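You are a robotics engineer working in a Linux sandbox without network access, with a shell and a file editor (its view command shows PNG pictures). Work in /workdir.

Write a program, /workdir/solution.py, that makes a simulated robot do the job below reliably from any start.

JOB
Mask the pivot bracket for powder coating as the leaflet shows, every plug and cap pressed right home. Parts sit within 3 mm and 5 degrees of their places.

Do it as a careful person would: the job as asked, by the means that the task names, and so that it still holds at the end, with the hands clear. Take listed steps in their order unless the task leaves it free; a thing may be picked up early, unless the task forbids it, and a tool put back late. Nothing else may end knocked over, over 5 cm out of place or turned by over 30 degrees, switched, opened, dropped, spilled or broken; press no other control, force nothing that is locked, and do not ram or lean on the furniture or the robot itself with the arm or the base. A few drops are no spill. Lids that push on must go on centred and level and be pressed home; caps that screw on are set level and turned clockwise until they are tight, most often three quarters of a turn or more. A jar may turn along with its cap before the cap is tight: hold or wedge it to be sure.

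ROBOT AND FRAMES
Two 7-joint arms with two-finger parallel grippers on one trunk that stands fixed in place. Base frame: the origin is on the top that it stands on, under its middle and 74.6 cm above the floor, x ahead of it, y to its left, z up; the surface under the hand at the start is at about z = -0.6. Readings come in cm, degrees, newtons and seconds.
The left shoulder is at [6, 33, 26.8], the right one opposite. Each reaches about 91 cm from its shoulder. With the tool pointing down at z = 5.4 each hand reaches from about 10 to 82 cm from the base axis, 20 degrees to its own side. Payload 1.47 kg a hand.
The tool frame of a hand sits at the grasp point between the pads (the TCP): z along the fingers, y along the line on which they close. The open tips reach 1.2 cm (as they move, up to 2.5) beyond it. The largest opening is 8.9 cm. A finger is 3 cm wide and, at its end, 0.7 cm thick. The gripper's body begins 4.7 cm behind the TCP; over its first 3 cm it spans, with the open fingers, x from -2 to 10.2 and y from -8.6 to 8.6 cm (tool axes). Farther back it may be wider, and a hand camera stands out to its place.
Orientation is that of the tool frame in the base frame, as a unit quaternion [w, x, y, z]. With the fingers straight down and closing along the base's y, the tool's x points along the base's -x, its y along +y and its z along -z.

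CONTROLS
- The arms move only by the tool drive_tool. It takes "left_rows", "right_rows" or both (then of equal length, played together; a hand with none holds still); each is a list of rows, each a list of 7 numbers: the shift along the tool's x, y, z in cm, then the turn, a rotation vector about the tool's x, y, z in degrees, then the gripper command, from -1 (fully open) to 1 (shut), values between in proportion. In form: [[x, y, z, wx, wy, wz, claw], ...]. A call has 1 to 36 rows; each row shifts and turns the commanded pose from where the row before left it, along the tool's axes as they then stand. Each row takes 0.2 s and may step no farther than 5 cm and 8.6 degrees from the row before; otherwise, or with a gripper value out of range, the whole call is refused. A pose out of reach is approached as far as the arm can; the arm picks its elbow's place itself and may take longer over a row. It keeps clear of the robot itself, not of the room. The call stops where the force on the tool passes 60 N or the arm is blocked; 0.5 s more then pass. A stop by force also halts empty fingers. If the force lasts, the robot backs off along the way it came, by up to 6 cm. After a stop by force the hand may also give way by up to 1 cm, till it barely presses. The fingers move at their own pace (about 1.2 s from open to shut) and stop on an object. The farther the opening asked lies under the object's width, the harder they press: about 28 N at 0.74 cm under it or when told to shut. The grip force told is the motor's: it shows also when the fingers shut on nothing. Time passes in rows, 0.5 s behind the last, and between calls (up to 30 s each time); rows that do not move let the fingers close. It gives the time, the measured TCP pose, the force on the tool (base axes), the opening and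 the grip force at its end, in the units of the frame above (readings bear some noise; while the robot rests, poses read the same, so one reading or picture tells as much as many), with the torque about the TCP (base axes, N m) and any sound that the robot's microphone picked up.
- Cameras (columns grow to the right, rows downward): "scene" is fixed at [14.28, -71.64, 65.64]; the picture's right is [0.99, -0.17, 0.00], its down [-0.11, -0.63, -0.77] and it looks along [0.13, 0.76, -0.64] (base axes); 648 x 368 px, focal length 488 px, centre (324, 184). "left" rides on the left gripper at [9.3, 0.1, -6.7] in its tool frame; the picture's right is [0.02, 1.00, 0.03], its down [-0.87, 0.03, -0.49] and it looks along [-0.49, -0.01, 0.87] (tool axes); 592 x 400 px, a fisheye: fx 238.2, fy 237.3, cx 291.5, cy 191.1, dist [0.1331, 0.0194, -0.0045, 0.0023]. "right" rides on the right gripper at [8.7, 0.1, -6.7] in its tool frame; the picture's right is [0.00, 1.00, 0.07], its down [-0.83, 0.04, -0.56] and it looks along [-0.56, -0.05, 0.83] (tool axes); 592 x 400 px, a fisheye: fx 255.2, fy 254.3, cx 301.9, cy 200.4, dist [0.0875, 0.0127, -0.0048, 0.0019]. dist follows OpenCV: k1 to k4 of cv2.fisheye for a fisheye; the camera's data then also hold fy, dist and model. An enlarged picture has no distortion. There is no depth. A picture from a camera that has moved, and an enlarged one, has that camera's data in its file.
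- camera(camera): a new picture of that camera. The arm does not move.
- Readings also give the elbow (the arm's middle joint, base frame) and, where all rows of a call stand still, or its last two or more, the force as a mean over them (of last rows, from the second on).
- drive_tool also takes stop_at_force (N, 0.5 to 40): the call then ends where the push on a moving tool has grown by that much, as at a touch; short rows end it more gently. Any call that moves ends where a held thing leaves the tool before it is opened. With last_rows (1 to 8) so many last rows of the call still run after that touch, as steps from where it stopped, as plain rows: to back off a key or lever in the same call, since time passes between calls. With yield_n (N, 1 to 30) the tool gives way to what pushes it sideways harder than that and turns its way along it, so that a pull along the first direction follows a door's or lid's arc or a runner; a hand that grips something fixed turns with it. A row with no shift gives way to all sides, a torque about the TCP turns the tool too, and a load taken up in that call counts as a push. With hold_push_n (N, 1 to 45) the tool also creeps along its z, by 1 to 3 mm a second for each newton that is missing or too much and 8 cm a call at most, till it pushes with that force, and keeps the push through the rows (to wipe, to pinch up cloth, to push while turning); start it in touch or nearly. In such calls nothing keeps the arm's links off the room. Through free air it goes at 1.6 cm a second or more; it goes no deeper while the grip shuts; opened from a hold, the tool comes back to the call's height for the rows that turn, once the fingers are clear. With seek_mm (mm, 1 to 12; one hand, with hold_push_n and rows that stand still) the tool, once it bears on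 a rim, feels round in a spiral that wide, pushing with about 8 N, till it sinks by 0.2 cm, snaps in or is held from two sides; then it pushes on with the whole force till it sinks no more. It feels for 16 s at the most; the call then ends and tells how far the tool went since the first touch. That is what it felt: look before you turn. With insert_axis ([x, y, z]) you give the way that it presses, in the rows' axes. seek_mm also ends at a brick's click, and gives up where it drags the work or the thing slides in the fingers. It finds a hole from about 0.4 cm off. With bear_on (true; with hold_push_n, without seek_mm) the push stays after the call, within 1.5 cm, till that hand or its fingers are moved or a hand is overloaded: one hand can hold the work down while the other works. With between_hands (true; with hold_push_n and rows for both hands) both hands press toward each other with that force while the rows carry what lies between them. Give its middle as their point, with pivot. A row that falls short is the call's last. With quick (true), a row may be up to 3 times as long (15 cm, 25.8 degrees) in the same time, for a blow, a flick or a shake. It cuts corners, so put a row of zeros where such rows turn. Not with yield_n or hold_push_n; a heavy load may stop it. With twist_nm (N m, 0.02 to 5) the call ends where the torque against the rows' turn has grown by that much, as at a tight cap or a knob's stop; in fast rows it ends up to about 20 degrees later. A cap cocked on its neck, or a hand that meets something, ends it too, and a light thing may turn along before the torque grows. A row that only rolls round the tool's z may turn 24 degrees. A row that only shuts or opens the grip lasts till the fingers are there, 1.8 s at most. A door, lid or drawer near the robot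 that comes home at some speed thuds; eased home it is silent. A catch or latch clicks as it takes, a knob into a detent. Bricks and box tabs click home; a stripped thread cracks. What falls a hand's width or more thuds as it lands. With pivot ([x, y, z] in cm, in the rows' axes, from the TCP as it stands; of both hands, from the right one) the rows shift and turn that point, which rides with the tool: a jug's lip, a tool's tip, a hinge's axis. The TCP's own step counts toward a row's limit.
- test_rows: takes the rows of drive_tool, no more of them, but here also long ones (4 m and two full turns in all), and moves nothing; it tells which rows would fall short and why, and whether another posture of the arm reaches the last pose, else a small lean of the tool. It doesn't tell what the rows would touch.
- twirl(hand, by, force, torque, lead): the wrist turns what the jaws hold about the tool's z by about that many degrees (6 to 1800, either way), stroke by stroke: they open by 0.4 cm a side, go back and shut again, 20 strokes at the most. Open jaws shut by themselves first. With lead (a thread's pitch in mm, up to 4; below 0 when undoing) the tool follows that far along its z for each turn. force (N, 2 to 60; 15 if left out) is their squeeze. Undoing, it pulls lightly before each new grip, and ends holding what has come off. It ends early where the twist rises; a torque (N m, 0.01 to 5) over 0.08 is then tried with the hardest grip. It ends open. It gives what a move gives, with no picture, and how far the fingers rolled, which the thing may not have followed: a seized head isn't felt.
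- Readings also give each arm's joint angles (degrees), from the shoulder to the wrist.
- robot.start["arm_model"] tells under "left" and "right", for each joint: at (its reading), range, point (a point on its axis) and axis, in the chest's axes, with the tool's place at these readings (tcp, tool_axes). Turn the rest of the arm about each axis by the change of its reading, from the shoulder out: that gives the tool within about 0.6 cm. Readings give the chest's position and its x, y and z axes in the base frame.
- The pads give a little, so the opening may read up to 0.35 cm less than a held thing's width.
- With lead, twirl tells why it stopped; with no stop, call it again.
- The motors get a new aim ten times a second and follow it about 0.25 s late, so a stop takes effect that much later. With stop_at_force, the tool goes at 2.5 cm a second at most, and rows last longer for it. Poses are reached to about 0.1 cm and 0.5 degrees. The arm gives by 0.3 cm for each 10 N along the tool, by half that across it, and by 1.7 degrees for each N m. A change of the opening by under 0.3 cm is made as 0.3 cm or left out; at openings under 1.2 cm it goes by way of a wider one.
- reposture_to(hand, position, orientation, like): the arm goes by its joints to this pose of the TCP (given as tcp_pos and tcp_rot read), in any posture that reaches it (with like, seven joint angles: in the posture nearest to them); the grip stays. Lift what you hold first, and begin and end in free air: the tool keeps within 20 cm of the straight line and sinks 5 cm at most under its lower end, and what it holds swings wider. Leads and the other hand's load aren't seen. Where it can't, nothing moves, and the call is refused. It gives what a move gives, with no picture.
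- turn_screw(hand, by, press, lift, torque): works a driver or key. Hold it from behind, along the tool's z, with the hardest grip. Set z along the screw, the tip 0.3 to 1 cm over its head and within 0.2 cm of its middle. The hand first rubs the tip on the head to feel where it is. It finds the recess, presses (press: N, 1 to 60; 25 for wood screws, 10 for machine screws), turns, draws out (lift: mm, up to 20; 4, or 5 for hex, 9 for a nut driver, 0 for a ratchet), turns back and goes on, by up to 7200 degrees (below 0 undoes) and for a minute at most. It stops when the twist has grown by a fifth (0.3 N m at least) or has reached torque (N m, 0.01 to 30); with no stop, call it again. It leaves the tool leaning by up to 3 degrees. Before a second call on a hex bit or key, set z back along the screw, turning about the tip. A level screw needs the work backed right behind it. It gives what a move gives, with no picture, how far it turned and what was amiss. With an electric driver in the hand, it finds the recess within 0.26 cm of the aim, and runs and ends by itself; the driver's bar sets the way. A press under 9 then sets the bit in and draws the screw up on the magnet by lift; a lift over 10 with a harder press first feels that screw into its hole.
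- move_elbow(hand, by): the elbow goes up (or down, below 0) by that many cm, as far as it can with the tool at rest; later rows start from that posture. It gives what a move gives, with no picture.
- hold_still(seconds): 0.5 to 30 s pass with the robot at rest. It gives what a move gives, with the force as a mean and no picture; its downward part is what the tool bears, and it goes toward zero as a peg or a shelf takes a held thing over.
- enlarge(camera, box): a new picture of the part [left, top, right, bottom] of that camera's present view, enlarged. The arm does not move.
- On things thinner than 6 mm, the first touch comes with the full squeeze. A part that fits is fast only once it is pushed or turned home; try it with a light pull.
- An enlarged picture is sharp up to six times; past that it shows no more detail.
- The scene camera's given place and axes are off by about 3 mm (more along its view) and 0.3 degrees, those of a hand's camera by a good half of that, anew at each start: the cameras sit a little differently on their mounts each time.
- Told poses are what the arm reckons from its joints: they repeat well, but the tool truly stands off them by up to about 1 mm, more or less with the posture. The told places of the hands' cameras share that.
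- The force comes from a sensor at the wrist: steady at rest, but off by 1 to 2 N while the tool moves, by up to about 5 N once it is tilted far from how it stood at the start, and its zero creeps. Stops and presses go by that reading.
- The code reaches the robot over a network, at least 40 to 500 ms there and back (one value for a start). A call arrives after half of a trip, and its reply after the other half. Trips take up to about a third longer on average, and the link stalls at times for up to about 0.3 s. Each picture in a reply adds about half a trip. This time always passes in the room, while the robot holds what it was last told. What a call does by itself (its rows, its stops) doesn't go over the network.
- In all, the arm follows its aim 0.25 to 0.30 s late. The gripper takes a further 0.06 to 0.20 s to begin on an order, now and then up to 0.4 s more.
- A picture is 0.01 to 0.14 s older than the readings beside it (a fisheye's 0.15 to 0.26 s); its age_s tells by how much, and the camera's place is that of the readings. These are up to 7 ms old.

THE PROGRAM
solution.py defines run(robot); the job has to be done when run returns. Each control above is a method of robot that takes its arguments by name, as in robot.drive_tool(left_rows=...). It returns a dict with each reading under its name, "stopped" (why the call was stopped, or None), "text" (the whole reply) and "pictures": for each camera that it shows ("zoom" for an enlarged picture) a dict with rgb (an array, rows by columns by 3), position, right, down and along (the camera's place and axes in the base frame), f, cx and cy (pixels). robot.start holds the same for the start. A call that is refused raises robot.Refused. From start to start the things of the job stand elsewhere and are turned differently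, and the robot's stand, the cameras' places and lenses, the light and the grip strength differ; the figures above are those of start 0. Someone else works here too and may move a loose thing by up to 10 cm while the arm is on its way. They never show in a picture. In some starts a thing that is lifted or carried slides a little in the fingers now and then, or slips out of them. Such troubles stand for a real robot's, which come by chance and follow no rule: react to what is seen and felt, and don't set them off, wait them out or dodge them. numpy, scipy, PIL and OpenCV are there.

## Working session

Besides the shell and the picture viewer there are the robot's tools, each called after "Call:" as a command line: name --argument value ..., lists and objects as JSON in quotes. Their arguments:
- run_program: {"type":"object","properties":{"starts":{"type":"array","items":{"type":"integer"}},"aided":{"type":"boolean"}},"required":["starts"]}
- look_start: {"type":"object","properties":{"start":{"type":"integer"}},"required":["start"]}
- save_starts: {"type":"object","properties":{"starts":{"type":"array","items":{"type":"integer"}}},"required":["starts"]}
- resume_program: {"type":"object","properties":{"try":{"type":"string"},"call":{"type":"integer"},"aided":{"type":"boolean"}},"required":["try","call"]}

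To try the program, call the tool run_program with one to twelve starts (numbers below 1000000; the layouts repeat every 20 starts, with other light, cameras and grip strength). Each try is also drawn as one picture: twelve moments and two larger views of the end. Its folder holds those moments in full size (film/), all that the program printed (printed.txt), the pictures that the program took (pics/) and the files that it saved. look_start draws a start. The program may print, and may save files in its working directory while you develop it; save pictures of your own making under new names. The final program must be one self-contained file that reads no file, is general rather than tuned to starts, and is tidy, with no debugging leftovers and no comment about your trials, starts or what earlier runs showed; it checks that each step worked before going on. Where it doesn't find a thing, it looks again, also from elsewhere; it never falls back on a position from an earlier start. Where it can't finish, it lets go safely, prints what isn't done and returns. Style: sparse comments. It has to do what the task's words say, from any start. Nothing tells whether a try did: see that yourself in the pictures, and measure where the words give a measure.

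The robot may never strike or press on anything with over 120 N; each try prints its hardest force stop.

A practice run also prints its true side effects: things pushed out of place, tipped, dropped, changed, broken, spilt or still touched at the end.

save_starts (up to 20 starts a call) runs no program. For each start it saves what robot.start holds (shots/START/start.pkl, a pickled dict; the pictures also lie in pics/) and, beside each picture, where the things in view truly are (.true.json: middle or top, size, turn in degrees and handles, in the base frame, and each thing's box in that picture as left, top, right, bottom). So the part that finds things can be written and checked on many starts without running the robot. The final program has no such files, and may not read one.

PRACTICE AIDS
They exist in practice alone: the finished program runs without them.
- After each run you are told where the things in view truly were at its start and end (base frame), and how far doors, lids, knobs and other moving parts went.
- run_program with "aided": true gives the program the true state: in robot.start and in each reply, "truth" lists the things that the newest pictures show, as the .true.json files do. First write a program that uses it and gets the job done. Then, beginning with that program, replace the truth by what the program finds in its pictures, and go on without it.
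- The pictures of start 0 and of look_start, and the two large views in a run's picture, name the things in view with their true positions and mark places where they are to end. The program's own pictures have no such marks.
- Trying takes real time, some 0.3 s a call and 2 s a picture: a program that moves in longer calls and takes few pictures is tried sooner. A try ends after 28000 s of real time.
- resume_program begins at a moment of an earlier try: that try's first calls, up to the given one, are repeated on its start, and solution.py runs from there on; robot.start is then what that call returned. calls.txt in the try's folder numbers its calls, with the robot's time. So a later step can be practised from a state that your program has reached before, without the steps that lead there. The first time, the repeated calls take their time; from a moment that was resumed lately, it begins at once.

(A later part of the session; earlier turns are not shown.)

```bash
cd /workdir && ls && ls src dev runs && wc -l src/* && cat src/a_base.py
```

```text
dev
pics
runs
shots
solution.py
src
start0
dev:
a.png
b.png
base0.py
cache.pkl
exp.py
geom.py
kin.py
lib.py
m_left_0.png
m_left_12.png
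m_left_18.png
m_left_6.png
m_right_0.png
m_right_12.png
m_right_18.png
m_right_6.png
m_scene_0.png
m_scene_12.png
m_scene_18.png
m_scene_6.png
mont.py
t1.py
t2.py
t3.py
t4.py
t5.py
t6.py
tri.py
util.py

runs:
002_start3
003_start3
004_start2
005_start3
006_start3
007_start0
007_start1
007_start13
007_start16
007_start17
007_start2
007_start4
007_start5
007_start7
007_start9

src:
a_base.py
b_scene.py
c_parts.py
d_bench.py
  278 src/a_base.py
  218 src/b_scene.py
  235 src/c_parts.py
  115 src/d_bench.py
  846 total
"""Masks the pivot bracket: finds every plug and cap, sets it on its seat and presses it home.

Lengths are in cm, angles in degrees, forces in newtons. A hand's pose is its TCP, the heading of
its camera side (yaw) and its lean (tilt; above zero with the camera side up).
"""
import cv2
import numpy as np
from scipy import ndimage
from scipy.spatial.transform import Rotation

X, Y, Z = np.eye(3)
TIP = 2.48
PAD = 1.6
WIDE_OPEN = 8.9


def unit(v):
    v = np.asarray(v, float)
    return v / (np.linalg.norm(v, axis=-1, keepdims=True) + 1e-12)


def turn(vector):
    return Rotation.from_rotvec(np.radians(vector)).as_matrix()


def heading(v):
    return float(np.degrees(np.arctan2(v[1], v[0])))


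def level(yaw):
    return np.array([np.cos(np.radians(yaw)), np.sin(np.radians(yaw)), 0.0])


def wrap(angle):
    return (angle + 180) % 360 - 180


def between(a, b):
    return float(np.degrees(np.arccos(np.clip(unit(a) @ unit(b), -1, 1))))


def tool_axes(yaw, tilt):
    return turn(Z * yaw) @ turn(-Y * tilt) @ np.diag([1.0, -1.0, -1.0])


def crosses_box(points, eye, low, high):
    """Whether the line of sight from each point to the eye passes through a box."""
    way = eye - points
    way = np.where(np.abs(way) < 1e-9, 1e-9, way)
    a, b = (np.array(low) - points) / way, (np.array(high) - points) / way
    return np.maximum(np.minimum(a, b).max(-1), 0) < np.minimum(np.maximum(a, b).min(-1), 1)


class View:
    """A picture of a hand camera, with the hand's pose and opening when it was taken."""

    def __init__(self, picture, tcp, tool, opening, mount):
        self.rgb = picture.get('rgb')
        self.told_eye = np.array(picture['position'], float)
        self.told_axes = np.array([picture['right'], picture['down'], picture['along']], float).T
        self.focal = np.array([picture['f'], picture.get('fy', picture['f'])], float)
        self.centre = np.array([picture['cx'], picture['cy']], float)
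        self.dist = picture['dist'] if picture.get('model') == 'fisheye' else None
        self.tcp, self.tool, self.opening = tcp, tool, opening
        self.correct(mount)

    def correct(self, mount):
        self.eye = self.told_eye + self.told_axes @ mount[:3]
        self.axes = self.told_axes @ turn(mount[3:])

    def project(self, points):
        q = (np.asarray(points, float) - self.eye) @ self.axes
        if self.dist is None:
            gain = 1 / np.maximum(q[..., 2], 1e-3)
        else:
            r = np.hypot(q[..., 0], q[..., 1]) + 1e-9
            t = np.arctan2(r, q[..., 2])
            gain = t * np.polyval([*self.dist[::-1], 1], t * t) / r
        return self.centre + self.focal * q[..., :2] * gain[..., None]

    def ray(self, pixel):
        return unit(self.axes @ np.append((np.asarray(pixel) - self.centre) / self.focal, 1))

    def at_height(self, pixel, z):
        ray = self.ray(pixel)
        return self.eye + ray * (z - self.eye[2]) / min(ray[2], -1e-3)

    def pixels_per_cm(self, point):
        return self.focal[0] / max((point - self.eye) @ self.axes[:, 2], 1.0)

    def shows(self, points, margin=0.25):
        """Whether points lie inside the picture and aren't hidden by the hand itself."""
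        points = np.asarray(points, float)
        uv = self.project(points)
        seen = ((uv > 3) & (uv < np.array(self.rgb.shape[1::-1]) - 4)).all(-1)
        local, eye = (points - self.tcp) @ self.tool, (self.eye - self.tcp) @ self.tool
        gap, side = self.opening / 2 - margin, PAD + margin
        tip = TIP - 1.3 * (self.opening / WIDE_OPEN) ** 2 + margin
        for low, high in (([-side, gap, -5], [side, gap + 1.4 + 2 * margin, tip]),
                          ([-side, -gap - 1.4 - 2 * margin, -5], [side, -gap, tip]),
                          ([-side, gap, -9], [side, gap + 5, tip - 4]),
                          ([-side, -gap - 5, -9], [side, -gap, tip - 4]),
                          ([-3, -5.5, -30], [3.2, 5.5, -4.3])):
            seen &= ~crosses_box(local, eye, low, high)
        return seen


class Blocked(Exception):
    """A move through free air was stopped or fell short."""


class Arm:
    def __init__(self, robot, side):
        self.robot, self.side = robot, side
        self.sign = 1 if side == 'left' else -1
        self.model = {k: np.array(v) for k, v in robot.start['arm_model'][side].items()}
        self.chest = np.array(robot.start['chest position'])
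        self.shoulder = self.chest + self.model['point'][0]
        self.claw = -1.0
        self.mount = np.zeros(6)
        self.read(robot.start)
        self.aim, self.aim_axes = self.tcp.copy(), self.axes.copy()
        lens = robot.start['pictures'][side]
        lens = dict(lens, position=(lens['position'] - self.tcp) @ self.axes,
                    **{k: lens[k] @ self.axes for k in ('right', 'down', 'along')})
        self.lens = View(lens, np.zeros(3), np.eye(3), WIDE_OPEN, self.mount)
        guess = self.bearing(self.tcp) + self.sign * self.joints[6]
        self.yaw, self.tilt = guess + wrap(heading(self.axes[:, 0]) - guess), 0.0

    def read(self, reply):
        w, x, y, z = reply[self.side + '_tcp_rot']
        self.axes = Rotation.from_quat([x, y, z, w]).as_matrix()
        self.tcp = np.array(reply[self.side + '_tcp_pos'], float)
        self.force = np.array(reply.get(self.side + '_mean force', reply[self.side + '_ft_force']), float)
        self.joints = np.array(reply[self.side + '_joint angles'], float)
        self.opening = reply[self.side + '_gripper_width']
        self.squeeze = reply[self.side + '_grasp_force']
        self.reply = reply

    def bearing(self, point):
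        return heading(point - self.shoulder)

    def unwound(self, point, yaw):
        """The same heading, counted so that the wrist needn't pass its end stop."""
        return self.bearing(point) + wrap(yaw - self.bearing(point))

    def chain(self, joints):
        """Points on the joints' axes, those axes, and the tool's pose at these joint angles."""
        m = self.model
        steps = turn(m['axis'] * (joints - m['at'])[:, None])
        rot, shift, points, axes = np.eye(3), self.chest.copy(), [], []
        for step, point, axis in zip(steps, m['point'], m['axis']):
            points.append(rot @ point + shift)
            axes.append(rot @ axis)
            shift = shift + rot @ (point - step @ point)
            rot = rot @ step
        return np.array(points), np.array(axes), rot @ m['tcp'] + shift, rot @ m['tool_axes'].T

    def posture(self, tcp, yaw, tilt):
        """Joint angles with the elbow up for a pose, and how far they stay from their ends."""
        joints = np.array([-self.sign * self.bearing(tcp), 0, 0, 125, 0, 55,
                           self.sign * (yaw - self.bearing(tcp))], float)
        low, high = self.model['range'].T
        for k in range(30):
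            points, axes, at, rot = self.chain(joints)
            goal = tool_axes(yaw, tilt * min(1, k / 15))
            error = np.r_[tcp - at, 20 * Rotation.from_matrix(goal @ rot.T).as_rotvec()]
            jac = np.c_[np.cross(axes, at - points), 20 * axes].T
            inverse = jac.T @ np.linalg.inv(jac @ jac.T + np.eye(6))
            wish = np.clip(joints, low + 25, high - 25) - joints
            wish[2] -= 0.3 * joints[2]
            step = np.degrees(inverse @ error) + (np.eye(7) - inverse @ jac) @ wish * 0.5 * (k < 26)
            joints += step / max(1, np.abs(step).max() / 20)
        slack = np.minimum(joints - low, high - joints).min()
        return joints, slack if np.linalg.norm(error) < 0.3 else -90

    def drive(self, rows, **options):
        """Plays rows and tells why the call was stopped, if it was."""
        rows = [[float(v) for v in row] + [self.claw] for row in rows]
        self.read(self.robot.drive_tool(**{self.side + '_rows': rows}, **options))
        return self.reply['stopped']

    def resync(self):
        self.aim, self.aim_axes = self.tcp.copy(), self.axes.copy()
        self.yaw += wrap(heading(np.cross(Z, self.axes[:, 1])) - self.yaw)
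        self.tilt = float(np.degrees(np.arcsin(self.axes[2, 0])))

    def follow(self, poses, step=4.5, **options):
        """Goes through (tcp, yaw, tilt) poses; tells why it was stopped, if it was."""
        rows = []
        for tcp, yaw, tilt in poses:
            start, change = np.r_[self.aim, self.yaw, self.tilt], np.r_[tcp - self.aim, yaw - self.yaw, tilt - self.tilt]
            count = int(np.ceil(max(np.linalg.norm(change[:3]) / step, np.linalg.norm(change[3:]) / 7.5) - 1e-6))
            skew = np.degrees(Rotation.from_matrix(tool_axes(*start[3:]).T @ self.aim_axes).as_rotvec())
            count += int(np.linalg.norm(skew))
            for k in range(1, count + 1):
                pose = start + change * k / count
                axes = tool_axes(*pose[3:]) @ turn(skew * (1 - k / count))
                twist = np.degrees(Rotation.from_matrix(self.aim_axes.T @ axes).as_rotvec())
                rows.append(np.r_[(pose[:3] - self.aim) @ self.aim_axes, twist])
                self.aim, self.aim_axes = pose[:3], axes
            self.yaw, self.tilt = yaw, tilt
        for k in range(0, len(rows), 36):
            stopped = self.drive(rows[k:k + 36], **options)
            if stopped:
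                self.resync()
                return stopped
        return None

    def move(self, *poses, step=4.5):
        """A move that ends in free air."""
        for _ in range(3):
            stopped = self.follow(poses, step)
            miss = np.linalg.norm(self.tcp - self.aim)
            skew = np.degrees(Rotation.from_matrix(self.axes.T @ self.aim_axes).magnitude())
            if not stopped and miss < 0.17 and skew < 0.8:
                return
            self.resync()
            if stopped or miss > 2.5 or skew > 8:
                break
            poses = poses[-1:]
        if stopped or miss > 0.5 or skew > 2:
            raise Blocked(stopped or 'out of reach')

    def shift(self, by, step=4.5):
        self.move((self.aim + by, self.yaw, self.tilt), step=step)

    def travel(self, tcp, yaw, tilt, over):
        """Rises to a height, crosses over and comes down on a pose."""
        tcp, yaw = np.asarray(tcp, float), self.unwound(tcp, yaw)
        start, end = np.append(self.aim[:2], max(self.aim[2], over)), np.append(tcp[:2], max(tcp[2], over))
        poses = [(start, self.yaw, self.tilt)]
        middle = (start + end) / 2 - self.shoulder * [1, 1, 0]
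        reach = min(28, *(np.linalg.norm((p - self.shoulder)[:2]) for p in (start, end)))
        if np.linalg.norm(middle[:2]) < reach:
            middle[:2] = unit(middle[:2]) * reach
            poses.append((middle + self.shoulder * [1, 1, 0], (self.yaw + yaw) / 2, (self.tilt + tilt) / 2))
        self.move(*poses, (end, yaw, tilt), (tcp, yaw, tilt))

    def set_opening(self, width):
        self.claw = float(np.clip(1 - 2 * width / WIDE_OPEN, -1, 1))

    def grip(self, width):
        self.set_opening(width)
        self.drive(np.zeros((2, 6)))

    def snapshot(self):
        picture = self.robot.camera(camera=self.side)['pictures'][self.side]
        return View(picture, self.tcp, self.axes, self.opening, self.mount)

    def zoom(self, point, radius):
        """An enlarged picture of what lies within a radius of a point."""
        local = (point - self.tcp) @ self.axes
        size = np.array(self.lens.rgb.shape[1::-1])
        half = max(self.lens.focal[0] * np.arctan(radius / np.linalg.norm(local - self.lens.eye)), 30)
        middle = np.clip(self.lens.project(local), 20, size - 20)
        box = np.r_[np.maximum(middle - half, 0), np.minimum(middle + half, size)]
        picture = self.robot.enlarge(camera=self.side, box=[int(v) for v in box])['pictures']['zoom']
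        return View(picture, self.tcp, self.axes, self.opening, self.mount)

    def viewpoint(self, point, yaw, tilt, distance):
        """The pose that shows a point clear of the fingers; at a tilt of 25 from straight above."""
        sight = turn(-25 * Y) @ Z
        return point - tool_axes(yaw, tilt) @ (self.lens.eye + distance * sight), yaw, tilt

    def unwind(self):
        """Brings the elbow back up where it has drifted aside."""
        wanted = self.posture(self.aim, self.yaw, self.tilt)[0]
        if np.abs(wanted - self.joints).max() > 35:
            x, y, z, w = Rotation.from_matrix(self.aim_axes).as_quat().tolist()
            try:
                self.read(self.robot.reposture_to(hand=self.side, position=self.aim.tolist(),
                                                  orientation=[w, x, y, z], like=wanted.tolist()))
            except self.robot.Refused:
                self.read(self.robot.move_elbow(hand=self.side, by=20))
            self.resync()
```

```bash
cd /workdir && cat src/b_scene.py
```

```text
class Frame:
    """The place of something that stands level."""

    def __init__(self, origin, yaw):
        self.origin, self.yaw, self.axes = np.array(origin, float), yaw, turn(Z * yaw)

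    def world(self, points):
        return self.origin + np.asarray(points, float) @ self.axes.T

    def local(self, points):
        return (np.asarray(points, float) - self.origin) @ self.axes


def sample(image, pixels):
    """The image's values at pixel places of any shape."""
    places = np.moveaxis(pixels[..., ::-1], -1, 0)
    if image.ndim == 2:
        return ndimage.map_coordinates(image, places, order=1, mode='nearest')
    return np.stack([sample(image[..., k], pixels) for k in range(image.shape[2])], -1)


def grey(view):
    return cv2.GaussianBlur(view.rgb.astype(np.float32).mean(2), (0, 0), 1.0) + 15


def hues(rgb):
    """The logarithms of red over green and of green over blue."""
    return -np.diff(np.log(rgb), axis=-1)


def line(a, b, count):
    """Points along a line and its direction at each."""
    a, b = np.array(a, float), np.array(b, float)
    return a + (b - a) * (np.arange(count)[:, None] + 0.5) / count, np.tile(unit(b - a), (count, 1))


def circle(centre, radius, count, u=X, v=Y):
    t = np.arange(count)[:, None] * 2 * np.pi / count
    return centre + radius * (np.cos(t) * u + np.sin(t) * v), np.cos(t) * v - np.sin(t) * u


def outline(corners, spacing):
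    return [line(a, b, int(np.linalg.norm(np.subtract(a, b)) / spacing) + 1) for a, b in zip(corners, corners[1:])]


def joined(curves):
    return np.vstack([c[0] for c in curves]), np.vstack([c[1] for c in curves])


def match_outline(views, images, curves, ranges, steps, cap):
    """The frame at which curves are best seen, bright on their left and dark on their right.

    ranges and steps are those of x, y, z and yaw. Gives the frame and its score, 1 at best.
    """
    points, along = joined(curves)
    left = unit(np.cross(Z, along))
    usable = [hand_mask(v) for v in views]

    def scores(poses, reach):
        c, s = np.cos(np.radians(poses[:, 3:])), np.sin(np.radians(poses[:, 3:]))
        total, count = np.zeros((2, len(poses), len(points)))
        sides = [np.stack([c * p[:, 0] - s * p[:, 1], s * p[:, 0] + c * p[:, 1], 0 * c + p[:, 2]], -1) + poses[:, None, :3]
                 for p in (points + reach * left, points - reach * left)]
        for view, image, mask in zip(views, images, usable):
            cells = [tuple(np.moveaxis(np.clip(np.rint(view.project(p)[..., ::-1]).astype(int), 0, np.array(mask.shape) - 1), -1, 0))
                     for p in sides]
            seen = mask[cells[0]] & mask[cells[1]]
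            total += seen * np.clip((image[cells[0]] - image[cells[1]]) / cap, -1, 1)
            count += seen
        return (total / np.maximum(count, 1)).mean(1)

    def grid(axes):
        return np.stack(np.meshgrid(*axes), -1).reshape(-1, 4)

    steps = np.array(steps, float)
    poses = grid([np.arange(a, b + 1e-6, s) for (a, b), s in zip(ranges, steps)])
    free = np.array([b > a for a, b in ranges])
    for keep in (40, 16, 6, 3, 1):
        score = np.concatenate([scores(chunk, max(0.8 * steps[0], 0.25)) for chunk in np.array_split(poses, len(poses) // 2000 + 1)])
        best = poses[np.argsort(-score)[:keep]]
        steps /= 2
        poses = np.unique((best[:, None] + grid([[-1, 0, 1]] * 4) * steps * free).reshape(-1, 4).round(4), axis=0)
    return Frame(best[0, :3], best[0, 3]), score.max()


def hand_mask(view):
    """Which pixels show the room rather than the hand or the lens's rim."""
    t, a = np.meshgrid(np.linspace(0, 1.08, 150), np.linspace(0, 2 * np.pi, 720))
    points = view.eye + 40 * np.stack([np.sin(t) * np.cos(a), np.sin(t) * np.sin(a), np.cos(t)], -1) @ view.axes.T
    u, v = np.rint(view.project(points[view.shows(points)])).astype(int).T
    mask = np.zeros(view.rgb.shape[:2], np.uint8)
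    mask[v, u] = 1
    size = int(view.focal[0] / 100) * 2 + 1
    mask = cv2.morphologyEx(mask, cv2.MORPH_CLOSE, np.ones((size, size), np.uint8))
    mask[[0, -1]] = mask[:, [0, -1]] = 0
    return mask > 0


# The bracket's frame: on the plate under the middle boss, x toward the wall.
PLATE_OVER_TABLE = 2.4
BRACKET_HOLES = [(-4.6, 10, 0), (-5, 0, 0), (-4.6, -10, 0), (5.2, 4.5, 6), (5.2, -4.5, 6)]
BRACKET_STUDS = [(0, 5, 0), (0, -5, 0), (-4.8, 5, 0), (-4.8, -5, 0)]
BRACKET_PINS = [(5.2, 10.5, 6), (5.2, -10.5, 6)]
BRACKET_PORTS = [(1.6, 9.6, 3.8), (1.6, -9.6, 3.8)]
BRACKET_BORE = (0, 0, 1.8)


def bracket_outline(spacing, round_holes):
    return (outline([(-1.5, 13, 0), (-6.8, 13, 0), (-6.8, -13, 0), (-1.5, -13, 0)], spacing)
            + outline([(3.2, -13, 6), (7.2, -13, 6), (7.2, 13, 6), (3.2, 13, 6)], spacing)
            + outline([(4.7, -1.4, 6), (4.7, 1.4, 6), (5.7, 1.4, 6), (5.7, -1.4, 6), (4.7, -1.4, 6)], spacing / 2)
            + [circle(hole, 0.5, round_holes, Y, X) for hole in BRACKET_HOLES])


def bracket_edges(eye):
    """The bracket's edges that are seen from an eye in its frame."""
    curves = bracket_outline(0.5, 20) + [line((3.2, -13, 6), (3.2, 13, 6), 50), circle(BRACKET_BORE, 1.2, 30)]
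    curves += [circle(port, 0.75, 24, Y, Z) for port in BRACKET_PORTS]
    for feet, axis, radius, length in ((BRACKET_STUDS, Z, 0.4, 1.8), (BRACKET_PINS, Z, 0.7, 2.4), (BRACKET_PORTS, X, 1.4, 1.1)):
        for foot in feet:
            side = radius * unit(np.cross(axis, foot - eye))
            curves += [line(foot + k * side + 0.2 * axis, foot + k * side + length * axis, 6) for k in (1, -1)]
    points, along = joined(curves)
    seen = ~crosses_box(points, eye, (3.25, -12.95, 0), (7.15, 12.95, 5.95))
    return points[seen], along[seen]


def image_normals(view, points, along):
    pixels = view.project(points)
    return pixels, unit(view.project(points + 0.01 * along) - pixels)[:, ::-1] * [1, -1]


def profiles(image, pixels, normals, reach):
    """The image's slope across each edge point, every half pixel, and those offsets."""
    offsets = np.arange(-np.ceil(reach) - 1, np.ceil(reach) + 1.1, 0.5)
    places = pixels[:, None] + offsets[:, None] * normals[:, None]
    aside = normals[:, None, ::-1] * [1, -1]
    values = sum(sample(image, places + k * aside) for k in (-1.5, 0, 1.5)) / 3
    return 2 * np.gradient(values, axis=1), offsets


def strongest(slopes, offsets):
    """The offset and strength of the best peak in each profile, near ones preferred."""
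    middle = slopes[:, 1:-1]
    peaks = middle * (middle >= slopes[:, :-2]) * (middle > slopes[:, 2:])
    k = (peaks * np.exp(-(offsets[1:-1] / offsets[-1]) ** 2)).argmax(1)
    rows = np.arange(len(k))
    a, b, c = slopes[rows, k], slopes[rows, k + 1], slopes[rows, k + 2]
    return offsets[k + 1] + 0.25 * np.clip((a - c) / (a - 2 * b + c - 1e-9), -1, 1), np.maximum(peaks[rows, k], 0)


def robust_step(misses, priors, x, reach, floor):
    """One step of a fit to misses in pixels, of which some are outliers."""
    def residuals(x):
        return np.r_[misses(x), priors(x)]

    base = residuals(x)
    jac = np.array([(residuals(x + 1e-3 * e) - base) / 1e-3 for e in np.eye(len(x))]).T
    step, weights, edges = np.zeros(len(x)), np.ones(len(base)), len(base) - len(priors(x))
    for scale in np.geomspace(max(reach, floor), max(floor, reach / 6), 12):
        weights[:edges] = 1 / (1 + ((base + jac @ step)[:edges] / scale) ** 2)
        step = -np.linalg.solve(jac.T @ (jac * weights[:, None]) + 1e-6 * np.eye(len(x)), jac.T @ (weights * base))
    return x + step


def fit_bracket(views, place, priors, x, reaches):
    """Fits the bracket's edges. place(x) sets the views up and gives the bracket's frame.

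    Gives x and the least share of edges that agree in any view.
    """
    images = [grey(v) for v in views]

    def misses(x):
        frame = place(x)
        return [((v.project(frame.world(p)) - q) * n).sum(1) for v, (p, q, n, _) in zip(views, found)]

    for reach in reaches:
        frame, found = place(x), []
        for view, image in zip(views, images):
            points, along = bracket_edges(frame.local(view.eye))
            seen = view.shows(frame.world(points))
            pixels, normals = image_normals(view, frame.world(points[seen]), along[seen] @ frame.axes.T)
            span = max(2, reach * view.pixels_per_cm(frame.origin))
            slopes, offsets = profiles(image, pixels, normals, span)
            offset, strength = strongest(np.abs(slopes), offsets)
            weight = np.clip(strength / sample(image, pixels) / 0.04 - 0.2, 0, 1)
            found.append((points[seen], pixels + offset[:, None] * normals, normals, weight))
        x = robust_step(lambda x: np.concatenate([m * f[3] for m, f in zip(misses(x), found)]), priors, x, span, 0.4)
    return x, min(np.sum((np.abs(m) < 1) & (f[3] > 0)) / max(len(m), 60) for m, f in zip(misses(x), found))


def calibrate(views, frame, height=None):
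    """The bracket's frame and how the camera sits on the hand, from views at several turns."""
    spread = np.r_[[0.17] * 6, ([0.04] * 3 + [0.06] * 3) * len(views)]

    def place(x):
        for view, slack in zip(views, x[10:].reshape(-1, 6)):
            view.correct(x[4:10] + slack)
        return Frame(x[:3], x[3])

    def priors(x):
        return np.append(x[4:] / spread, 0 if height is None else (x[2] - height) / 0.02)

    x = np.r_[frame.origin, frame.yaw, 0 * spread]
    x, agree = fit_bracket(views, place, priors, x, (0.6, 0.4, 0.25, 0.15, 0.1, 0.1, 0.07))
    return place(x), x[4:10], agree


def search_bracket(views):
    return match_outline(views, [np.log(grey(v)) for v in views], bracket_outline(1.3, 4),
                         [(20, 52), (-28, 24), (1.5, 2.5), (-50, 50)], [1, 1, 1, 5], 0.4)


def rectangle(half, z, spacing):
    x, y = half
    return outline([(-x, -y, z), (x, -y, z), (x, y, z), (-x, y, z), (-x, -y, z)], spacing)
```

```bash
cd /workdir && cat src/c_parts.py src/d_bench.py
```

```text
class Kind:
    """A kind of plug or cap: its profile as (distance from the middle toward the nose, radius)."""

    def __init__(self, name, profile, held, rests):
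        self.name, self.is_plug = name, name.endswith('plug')
        self.half = profile[-1][0] / 2
        self.profile = np.array(profile, float) - [self.half, 0]
        self.radius, self.widest = profile[1][1], self.profile[:, 1].max()
        self.held = held
        self.rests = rests

    def reach(self, axis, direction):
        """How far it stands out from its middle in a direction."""
        along = axis @ direction
        return (self.profile @ [along, np.sqrt(max(0, 1 - along ** 2))]).max()


def plug(name, head, flange, shank, rests):
    return Kind(name, [(0, head - 0.12), (0.15, head), (1.9, head), (1.9, flange), (2.2, flange),
                       (2.2, shank), (3.0, shank), (3.4, shank - 0.13)], 1.9, rests)


def cap(name, radius, length):
    return Kind(name, [(0, radius - 0.22), (0.25, radius), (length - 0.25, radius),
                       (length - 0.25, radius + 0.08), (length, radius + 0.08)], length - 0.25, [0])


BLUE = plug('medium plug', 0.8, 1.15, 0.8, [11, -20])
GREEN = plug('large plug', 1.0, 1.5, 1.2, [15, -18])
RED = plug('small plug', 0.65, 0.85, 0.5, [6])
YELLOW = cap('thin cap', 0.7, 2.8)
ORANGE = cap('wide cap', 1.0, 3.4)
KINDS = [BLUE, GREEN, RED, YELLOW, ORANGE]
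SHANK = 1.2


def across(axis):
    u = unit(np.cross(axis, Z if abs(axis[2]) < 0.9 else X))
    return u, np.cross(axis, u)


class Part:
    """A plug or cap with its middle and the direction from its back to its nose."""

    def __init__(self, kind, centre, axis, score=0.0):
        self.kind, self.centre, self.axis, self.score = kind, np.array(centre, float), unit(axis), score

    def at(self, distance):
        """The point on its axis at a distance from its back."""
        return self.centre + (distance - self.kind.half) * self.axis

    def rings(self, count):
        u, v = across(self.axis)
        return [circle(self.centre + s * self.axis, r, count, u, v) for s, r in self.kind.profile]

    def paint(self, view, canvas, corner, zoom):
        rings = (view.project([ring[0] for ring in self.rings(36)]) - corner) * zoom
        for a, b in zip(rings, rings[1:]):
            cv2.fillConvexPoly(canvas, cv2.convexHull(np.rint(np.r_[a, b] * 16).astype(np.int32)), 1, cv2.LINE_8, 4)
        return canvas

    def stencil(self, view, per_cm):
        """Its silhouette on a small square of its own, with that square's corner and zoom."""
        zoom, half = per_cm / view.pixels_per_cm(self.centre), int(2.9 * per_cm)
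        corner = view.project(self.centre) - half / zoom
        return self.paint(view, np.zeros((2 * half + 1,) * 2, np.uint8), corner, zoom), corner, zoom

    def contour(self, view):
        """Its points on the silhouette, their pixels and the outward normals there."""
        curves = self.rings(32)
        side = unit(np.cross(self.axis, view.eye - self.centre))
        front = np.cross(side, self.axis)
        for (s0, r0), (s1, r1) in zip(self.kind.profile, self.kind.profile[1:]):
            lean = r0 / max((view.eye - self.centre) @ front, 1e-6)
            if r0 == r1 and lean < 1:
                for k in (1, -1):
                    foot = self.centre + r0 * (lean * front + k * np.sqrt(1 - lean ** 2) * side)
                    curves.append(line(foot + s0 * self.axis, foot + s1 * self.axis, int((s1 - s0) / 0.2) + 1))
        points, along = joined(curves)
        pixels, normals = image_normals(view, points, along)
        mask, corner, zoom = self.stencil(view, 110)
        ahead, behind = (sample(mask, (pixels - corner) * zoom + k * normals).astype(int) for k in (1.6, -1.6))
        keep = (ahead != behind) & view.shows(points, 0.08)
        return points[keep], pixels[keep], (normals * (behind - ahead)[:, None])[keep]


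class Palette:
    """Tells the parts' colours from the mat, the metal and the wood as one camera sees them."""

    def __init__(self, views):
        pixels = np.vstack([cv2.blur(v.rgb, (5, 5))[::4, ::4].reshape(-1, 3) for v in views]) + 8.0
        tint = hues(pixels[pixels.mean(1) > 35])
        cast = np.median(tint[np.abs(tint).max(1) < 0.3], 0)
        self.gain = np.exp([-cast[0], 0, cast[1]]).astype(np.float32)
        self.wood = np.array([0.15, 0.35])

    def balanced(self, view, blur=1.0):
        return (cv2.GaussianBlur(view.rgb.astype(np.float32), (0, 0), blur) + 8) * self.gain

    def mask(self, tint, kind):
        red, yellow = np.moveaxis(tint, -1, 0)
        if kind is BLUE:
            return (red < -0.2) & (yellow < -0.22)
        if kind is GREEN:
            return (red < -0.35) & (yellow > 0.15)
        if kind is YELLOW:
            return (yellow - red > self.wood[1] * 1.3 - self.wood[0] + 0.16) & (red < self.wood[0] + 0.22) & (red > -0.15)
        return red > (0.55 if kind is RED else self.wood[0] + 0.24)

    def strength(self, view, kind):
        """An image that is high on this kind and about zero or less on everything round it."""
        r, g, b = np.moveaxis(self.balanced(view, 0.8), -1, 0)
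        if kind in (BLUE, GREEN):
            return np.maximum((b if kind is BLUE else g) - r, -5)
        if kind is YELLOW:
            return np.maximum(g - b * np.exp(self.wood[1]), -5)
        return np.maximum(r - g * np.exp(self.wood[0]), -5)


def refine(part, views, images, priors, reaches=(0.3, 0.2, 0.12, 0.08, 0.06)):
    """Fits a part's silhouette; priors(centre, axis) holds it to what is known.

    The part's score tells how much of its outline is met.
    """
    for reach in reaches:
        found, (u, v) = [], across(part.axis)
        for view, image in zip(views, images):
            points, pixels, normals = part.contour(view)
            if len(points) < 8:
                return Part(part.kind, part.centre, part.axis)
            per_cm = view.pixels_per_cm(part.centre)
            slopes, offsets = profiles(image, pixels, normals, max(2, reach * per_cm))
            offset, strength = strongest(-slopes, offsets)
            weight = np.clip(strength / max(0.5 * np.percentile(strength, 75), 3) - 0.3, 0, 1)
            found.append((view, points - part.centre, pixels + offset[:, None] * normals, normals, weight, min(1, 40 / per_cm)))

        def moved(x):
            return part.centre + x[:3], turn(30 * (x[3] * u + x[4] * v))

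        def misses(x):
            centre, rot = moved(x)
            return [((view.project(centre + p @ rot.T) - q) * n).sum(1) * scale for view, p, q, n, _, scale in found]

        x = robust_step(lambda x: np.concatenate([m * f[4] for m, f in zip(misses(x), found)]),
                        lambda x: priors(moved(x)[0], moved(x)[1] @ part.axis), np.zeros(5), reach * 40, 0.6)
        x /= max(1, np.abs(x).max() / 0.6)
        score = min(np.mean((f[4] > 0) / (1 + (m / 1.2) ** 2)) for m, f in zip(misses(x), found))
        part = Part(part.kind, moved(x)[0], moved(x)[1] @ part.axis, score)
    return part


def at_rest(guess, sink, lean):
    """Priors that hold a part to the height and slope of a guess."""
    def priors(centre, axis):
        slope = (axis - guess.axis)[:2] if abs(guess.axis[2]) > 0.9 else (axis - guess.axis)[2:]
        return np.r_[(centre - guess.centre) / [2, 2, sink], slope / np.radians(lean)]
    return priors


def resting_poses(kind, view, pixel, floors):
    """The ways in which a part seen at a pixel may rest on these heights."""
    axes = [-Z, Z] + [level(yaw) * np.cos(np.radians(rise)) + Z * np.sin(np.radians(rise))
                      for rise in kind.rests for yaw in range(0, 360, 15)]
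    for floor, has_holes in floors:
        for axis in axes:
            yield Part(kind, view.at_height(pixel, floor + kind.reach(axis, -Z)), axis)
        if has_holes and kind.is_plug:
            yield Part(kind, view.at_height(pixel, floor + kind.half - SHANK), -Z)


def best_overlaps(guesses, view, mask, pixel):
    """Shifts each guess to where it best covers the mask near a pixel; the best come first."""
    per_cm = view.pixels_per_cm(guesses[0].centre)
    zoom, size, play = 14 / per_cm, 85, 28
    corner = pixel - (size // 2) / zoom
    warp = np.c_[np.eye(2) * zoom, play - corner * zoom]
    patch = cv2.warpAffine(cv2.blur(mask.astype(np.float32), (int(1 / zoom) | 1,) * 2), warp, (size + 2 * play,) * 2)
    shifted = []
    for guess in guesses:
        inside = guess.paint(view, np.zeros((size, size), np.uint8), corner, zoom)
        ring = cv2.dilate(inside, np.ones((5, 5), np.uint8)) - inside
        weights = (inside / max(inside.sum(), 1) - 0.6 * ring / max(ring.sum(), 1)).astype(np.float32)
        _, score, _, at = cv2.minMaxLoc(cv2.matchTemplate(patch, weights, cv2.TM_CCORR))
        centre = view.at_height(pixel + (np.array(at) - play) / zoom, guess.centre[2])
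        shifted.append(Part(guess.kind, centre, guess.axis, score))
    return sorted(shifted, key=lambda p: -p.score)


def distinct(parts, count):
    kept = []
    for part in parts:
        if len(kept) < count and part.score > parts[0].score - 0.15 and not any(
                between(part.axis, k.axis) < 25 and abs(part.centre[2] - k.centre[2]) < 0.3 for k in kept):
            kept.append(part)
    return kept


def find_parts(view, palette, bench, kinds=KINDS):
    """The parts that a view shows. Each has its likely poses in .options, the best first."""
    tint, parts = hues(palette.balanced(view)), []
    for kind in kinds:
        per_cm = view.pixels_per_cm(view.at_height(np.array(view.rgb.shape[:2]) / 2, bench.table))
        brush = cv2.getStructuringElement(cv2.MORPH_ELLIPSE, (int(0.45 * per_cm) | 1,) * 2)
        mask, image = palette.mask(tint, kind).astype(np.uint8), palette.strength(view, kind)
        for _ in range(14):
            count, labels, stats, middles = cv2.connectedComponentsWithStats(cv2.morphologyEx(mask, cv2.MORPH_OPEN, brush))
            if count < 2:
                break
            k = stats[1:, cv2.CC_STAT_AREA].argmax() + 1
            blob, pixel = labels == k, middles[k]
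            spot = view.at_height(pixel, bench.table + 2)
            area = stats[k, cv2.CC_STAT_AREA] / view.pixels_per_cm(spot) ** 2
            redness = np.median(tint[blob][:, 0])
            wrong_red = (kind is RED and redness < 0.65) or (kind is ORANGE and redness > 0.98)
            done = blob.astype(np.uint8)
            if 1.5 * kind.radius ** 2 < area < 30 and not wrong_red and bench.may_hold(view, pixel):
                guesses = list(resting_poses(kind, view, pixel, bench.floors(view, pixel)))
                near = mask * cv2.dilate(done, brush, iterations=2)
                options = [refine(g, [view], [image], at_rest(g, 0.03, 0.5), (0.25, 0.15, 0.08))
                           for g in distinct(best_overlaps(guesses, view, near, pixel), 6)]
                options.sort(key=lambda p: 0.05 * (p.axis[2] > 0.9) - p.score)
                part = options[0]
                cover = part.paint(view, np.zeros_like(mask), 0, 1)
                if part.score > 0.45 and near[cover > 0].mean() > 0.6:
                    part.options, part.redness, done = options, redness, cover
                    parts.append(part)
            mask[cv2.dilate(done, brush) > 0] = 0
    parts.sort(key=lambda p: -p.score - 0.6 * (p.redness - 0.82) * (p.kind is RED))
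    kept = []
    for part in parts:
        if all(np.linalg.norm(view.project(part.centre) - view.project(k.centre)) > 0.9 * view.pixels_per_cm(k.centre) for k in kept):
            kept.append(part)
    return kept


BOARD_TOP = 1.8
PLUG_BOARD, PEG_BOARD, TUB = (8.2, 8.2), (8.2, 6.0), (5.4, 5.4)
PEGS = [(x, y, BOARD_TOP) for x in (-5.2, 0, 5.2) for y in (-3, 3)]
PEG_RADII = [0.58, 0.58, 0.3, 0.3, 0.3, 0.3]
TUB_TOP = 9.7
LEAFLET_SLOPE = 1.85
BRACKET_BOXES = [((-7.4, -13.6, -3), (7.8, 13.6, -1.2)), ((-6.8, -13, -3), (7.2, 13, 0)), ((3.2, -13, 0), (7.2, 13, 6)),
                 ((-1.2, 11.8, -3), (1.2, 16.3, 1.4)), ((-1.2, -16.3, -3), (1.2, -11.8, 1.4))]


def box_distance(points, low, high):
    gap = np.maximum(np.array(low) - points, points - np.array(high))
    return np.linalg.norm(np.maximum(gap, 0), axis=-1) + np.minimum(gap.max(-1), 0)


def rod_distance(points, foot, axis, length, radius):
    along = (points - foot) @ axis
    out = np.sqrt(np.maximum(((points - foot) ** 2).sum(-1) - along ** 2, 0))
    return box_distance(np.stack([along, out], -1), (0, -radius), (length, radius))


class Bench:
    """What stands on the bench."""

    def __init__(self, bracket):
        self.bracket = bracket
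        self.table = bracket.origin[2] - PLATE_OVER_TABLE
        self.boards = {}
        self.leaflet = Frame(bracket.world([10, 0, -PLATE_OVER_TABLE]), bracket.yaw)
        self.tub = None
        self.parts = []

    def find_furniture(self, views):
        images, flat = [np.log(grey(v)) for v in views], (self.table, self.table)
        rim = outline([(8, 21, 8 * LEAFLET_SLOPE), (0, 21, 0.1), (0, -21, 0.1), (8, -21, 8 * LEAFLET_SLOPE)], 2)
        x, y, _ = self.leaflet.origin
        frame, score = match_outline(views, images, rim, [(x - 6, x + 18), (y - 27, y + 27), flat, (-48, 48)], [1.5, 1.5, 1, 4], 0.4)
        if score > 0.6:
            self.leaflet = frame
        frame, score = match_outline(views, images, rectangle(TUB, TUB_TOP, 1.5),
                                     [(20, 75), (36, 66), flat, (-45, 45)], [1, 1, 1, 9], 0.4)
        self.tub = frame if score > 0.6 else None

    def find_board(self, half, views, palettes, ranges):
        """Looks for a board within ranges of x, y and yaw; tells whether it is there."""
        tints = [hues(p.balanced(v)) for v, p in zip(views, palettes)]
        images = [np.clip(t.sum(-1), 0, 0.35) + 0.15 * np.log(grey(v)) for t, v in zip(tints, views)]
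        frame, score = match_outline(views, images, rectangle(half, BOARD_TOP, 1.2),
                                     [*ranges[:2], (self.table, self.table), ranges[2]], [1, 1, 1, 6], 0.35)
        rim = frame.world(joined(rectangle(half, BOARD_TOP, 1.2))[0])
        seen = np.any([v.shows(rim) for v in views], 0).mean()
        if seen < 0.55 or score < 0.7 * seen:
            return False
        if half == PEG_BOARD:
            frame = min((frame, Frame(frame.origin, frame.yaw + 180)), key=lambda f: self.light_on_wide_pegs(f, views))
        self.boards[half] = frame
        top = frame.world([(x * half[0], y * half[1], BOARD_TOP) for x in np.linspace(-0.9, 0.9, 12) for y in np.linspace(-0.9, 0.9, 12)])
        for view, tint, palette in zip(views, tints, palettes):
            if view.shows(top).mean() > 0.5:
                palette.wood = np.median(sample(tint, view.project(top[view.shows(top)])), 0)
        return True

    @staticmethod
    def light_on_wide_pegs(frame, views):
        tops = frame.world(joined([circle(np.add(peg, Z), 0.42, 12) for peg in PEGS[:2]])[0])
        return np.mean(np.concatenate([sample(np.log(grey(v)), v.project(tops[v.shows(tops)])) for v in views] + [[5.0]]))

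    def floors(self, view, pixel):
        """The heights on which a part seen at a pixel may rest, and whether they have holes."""
        tops = [(frame, (0, 0), half, BOARD_TOP, half == PLUG_BOARD) for half, frame in self.boards.items()]
        tops += [(self.bracket, (-1.8, 0), (5, 13), 0, True), (self.bracket, (5.2, 0), (2, 13), 6, True),
                 (self.bracket, (0, 0), (1, 1), 1.8, True)]
        floors, bare = [], True
        for frame, middle, half, z, holes in tops:
            outside = (np.abs(frame.local(view.at_height(pixel, frame.origin[2] + z + 1))[:2] - middle) - half).max()
            if outside < 1.2:
                floors.append((frame.origin[2] + z, holes))
            bare &= outside > -1.2
        return floors + [(self.table, False)] * bool(bare)

    def may_hold(self, view, pixel):
        """Whether a pixel shows the part of the bench that the hands work on, not the leaflet."""
        spot = view.at_height(pixel, self.table + 1)
        sight = spot + np.linspace(0, 1, 60)[:, None] * (view.eye - spot)
        return -8 < spot[0] < 72 and abs(spot[1]) < 64 and self.leaflet_distance(sight).min() > 0

    def leaflet_distance(self, points):
        local = self.leaflet.local(points)
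        above = local @ unit([-LEAFLET_SLOPE, 0, 1])
        return np.maximum(box_distance(local, (0, -21, -5), (19.3, 21, 26.5)), above)

    def bracket_distance(self, points):
        local = self.bracket.local(points)
        rods = ([(foot, Z, 2.2, 0.4) for foot in BRACKET_STUDS] + [(foot, Z, 2.8, 0.7) for foot in BRACKET_PINS]
                + [(foot, X, 1.6, 1.5) for foot in BRACKET_PORTS] + [((0, 0, 0), Z, 1.8, 2.0)])
        return np.min([box_distance(local, *box) for box in BRACKET_BOXES] + [rod_distance(local, *rod) for rod in rods], 0)

    def ground_distance(self, points):
        """The distance from the table and the boards."""
        return np.min([points[..., 2] - self.table] + [box_distance(frame.local(points), (-x, -y, -5), (x, y, BOARD_TOP))
                                                       for (x, y), frame in self.boards.items()], 0)

    def peg_distance(self, points):
        if PEG_BOARD not in self.boards:
            return np.full(points.shape[:-1], 9.0)
        local = self.boards[PEG_BOARD].local(points)
        return np.min([rod_distance(local, peg, Z, 1.0, radius) for peg, radius in zip(PEGS, PEG_RADII)], 0)

    def furniture_distance(self, points):
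        distance = self.leaflet_distance(points)
        if self.tub:
            distance = np.minimum(distance, box_distance(self.tub.local(points), (-6, -6, -5), (6, 6, TUB_TOP)))
        return distance
```

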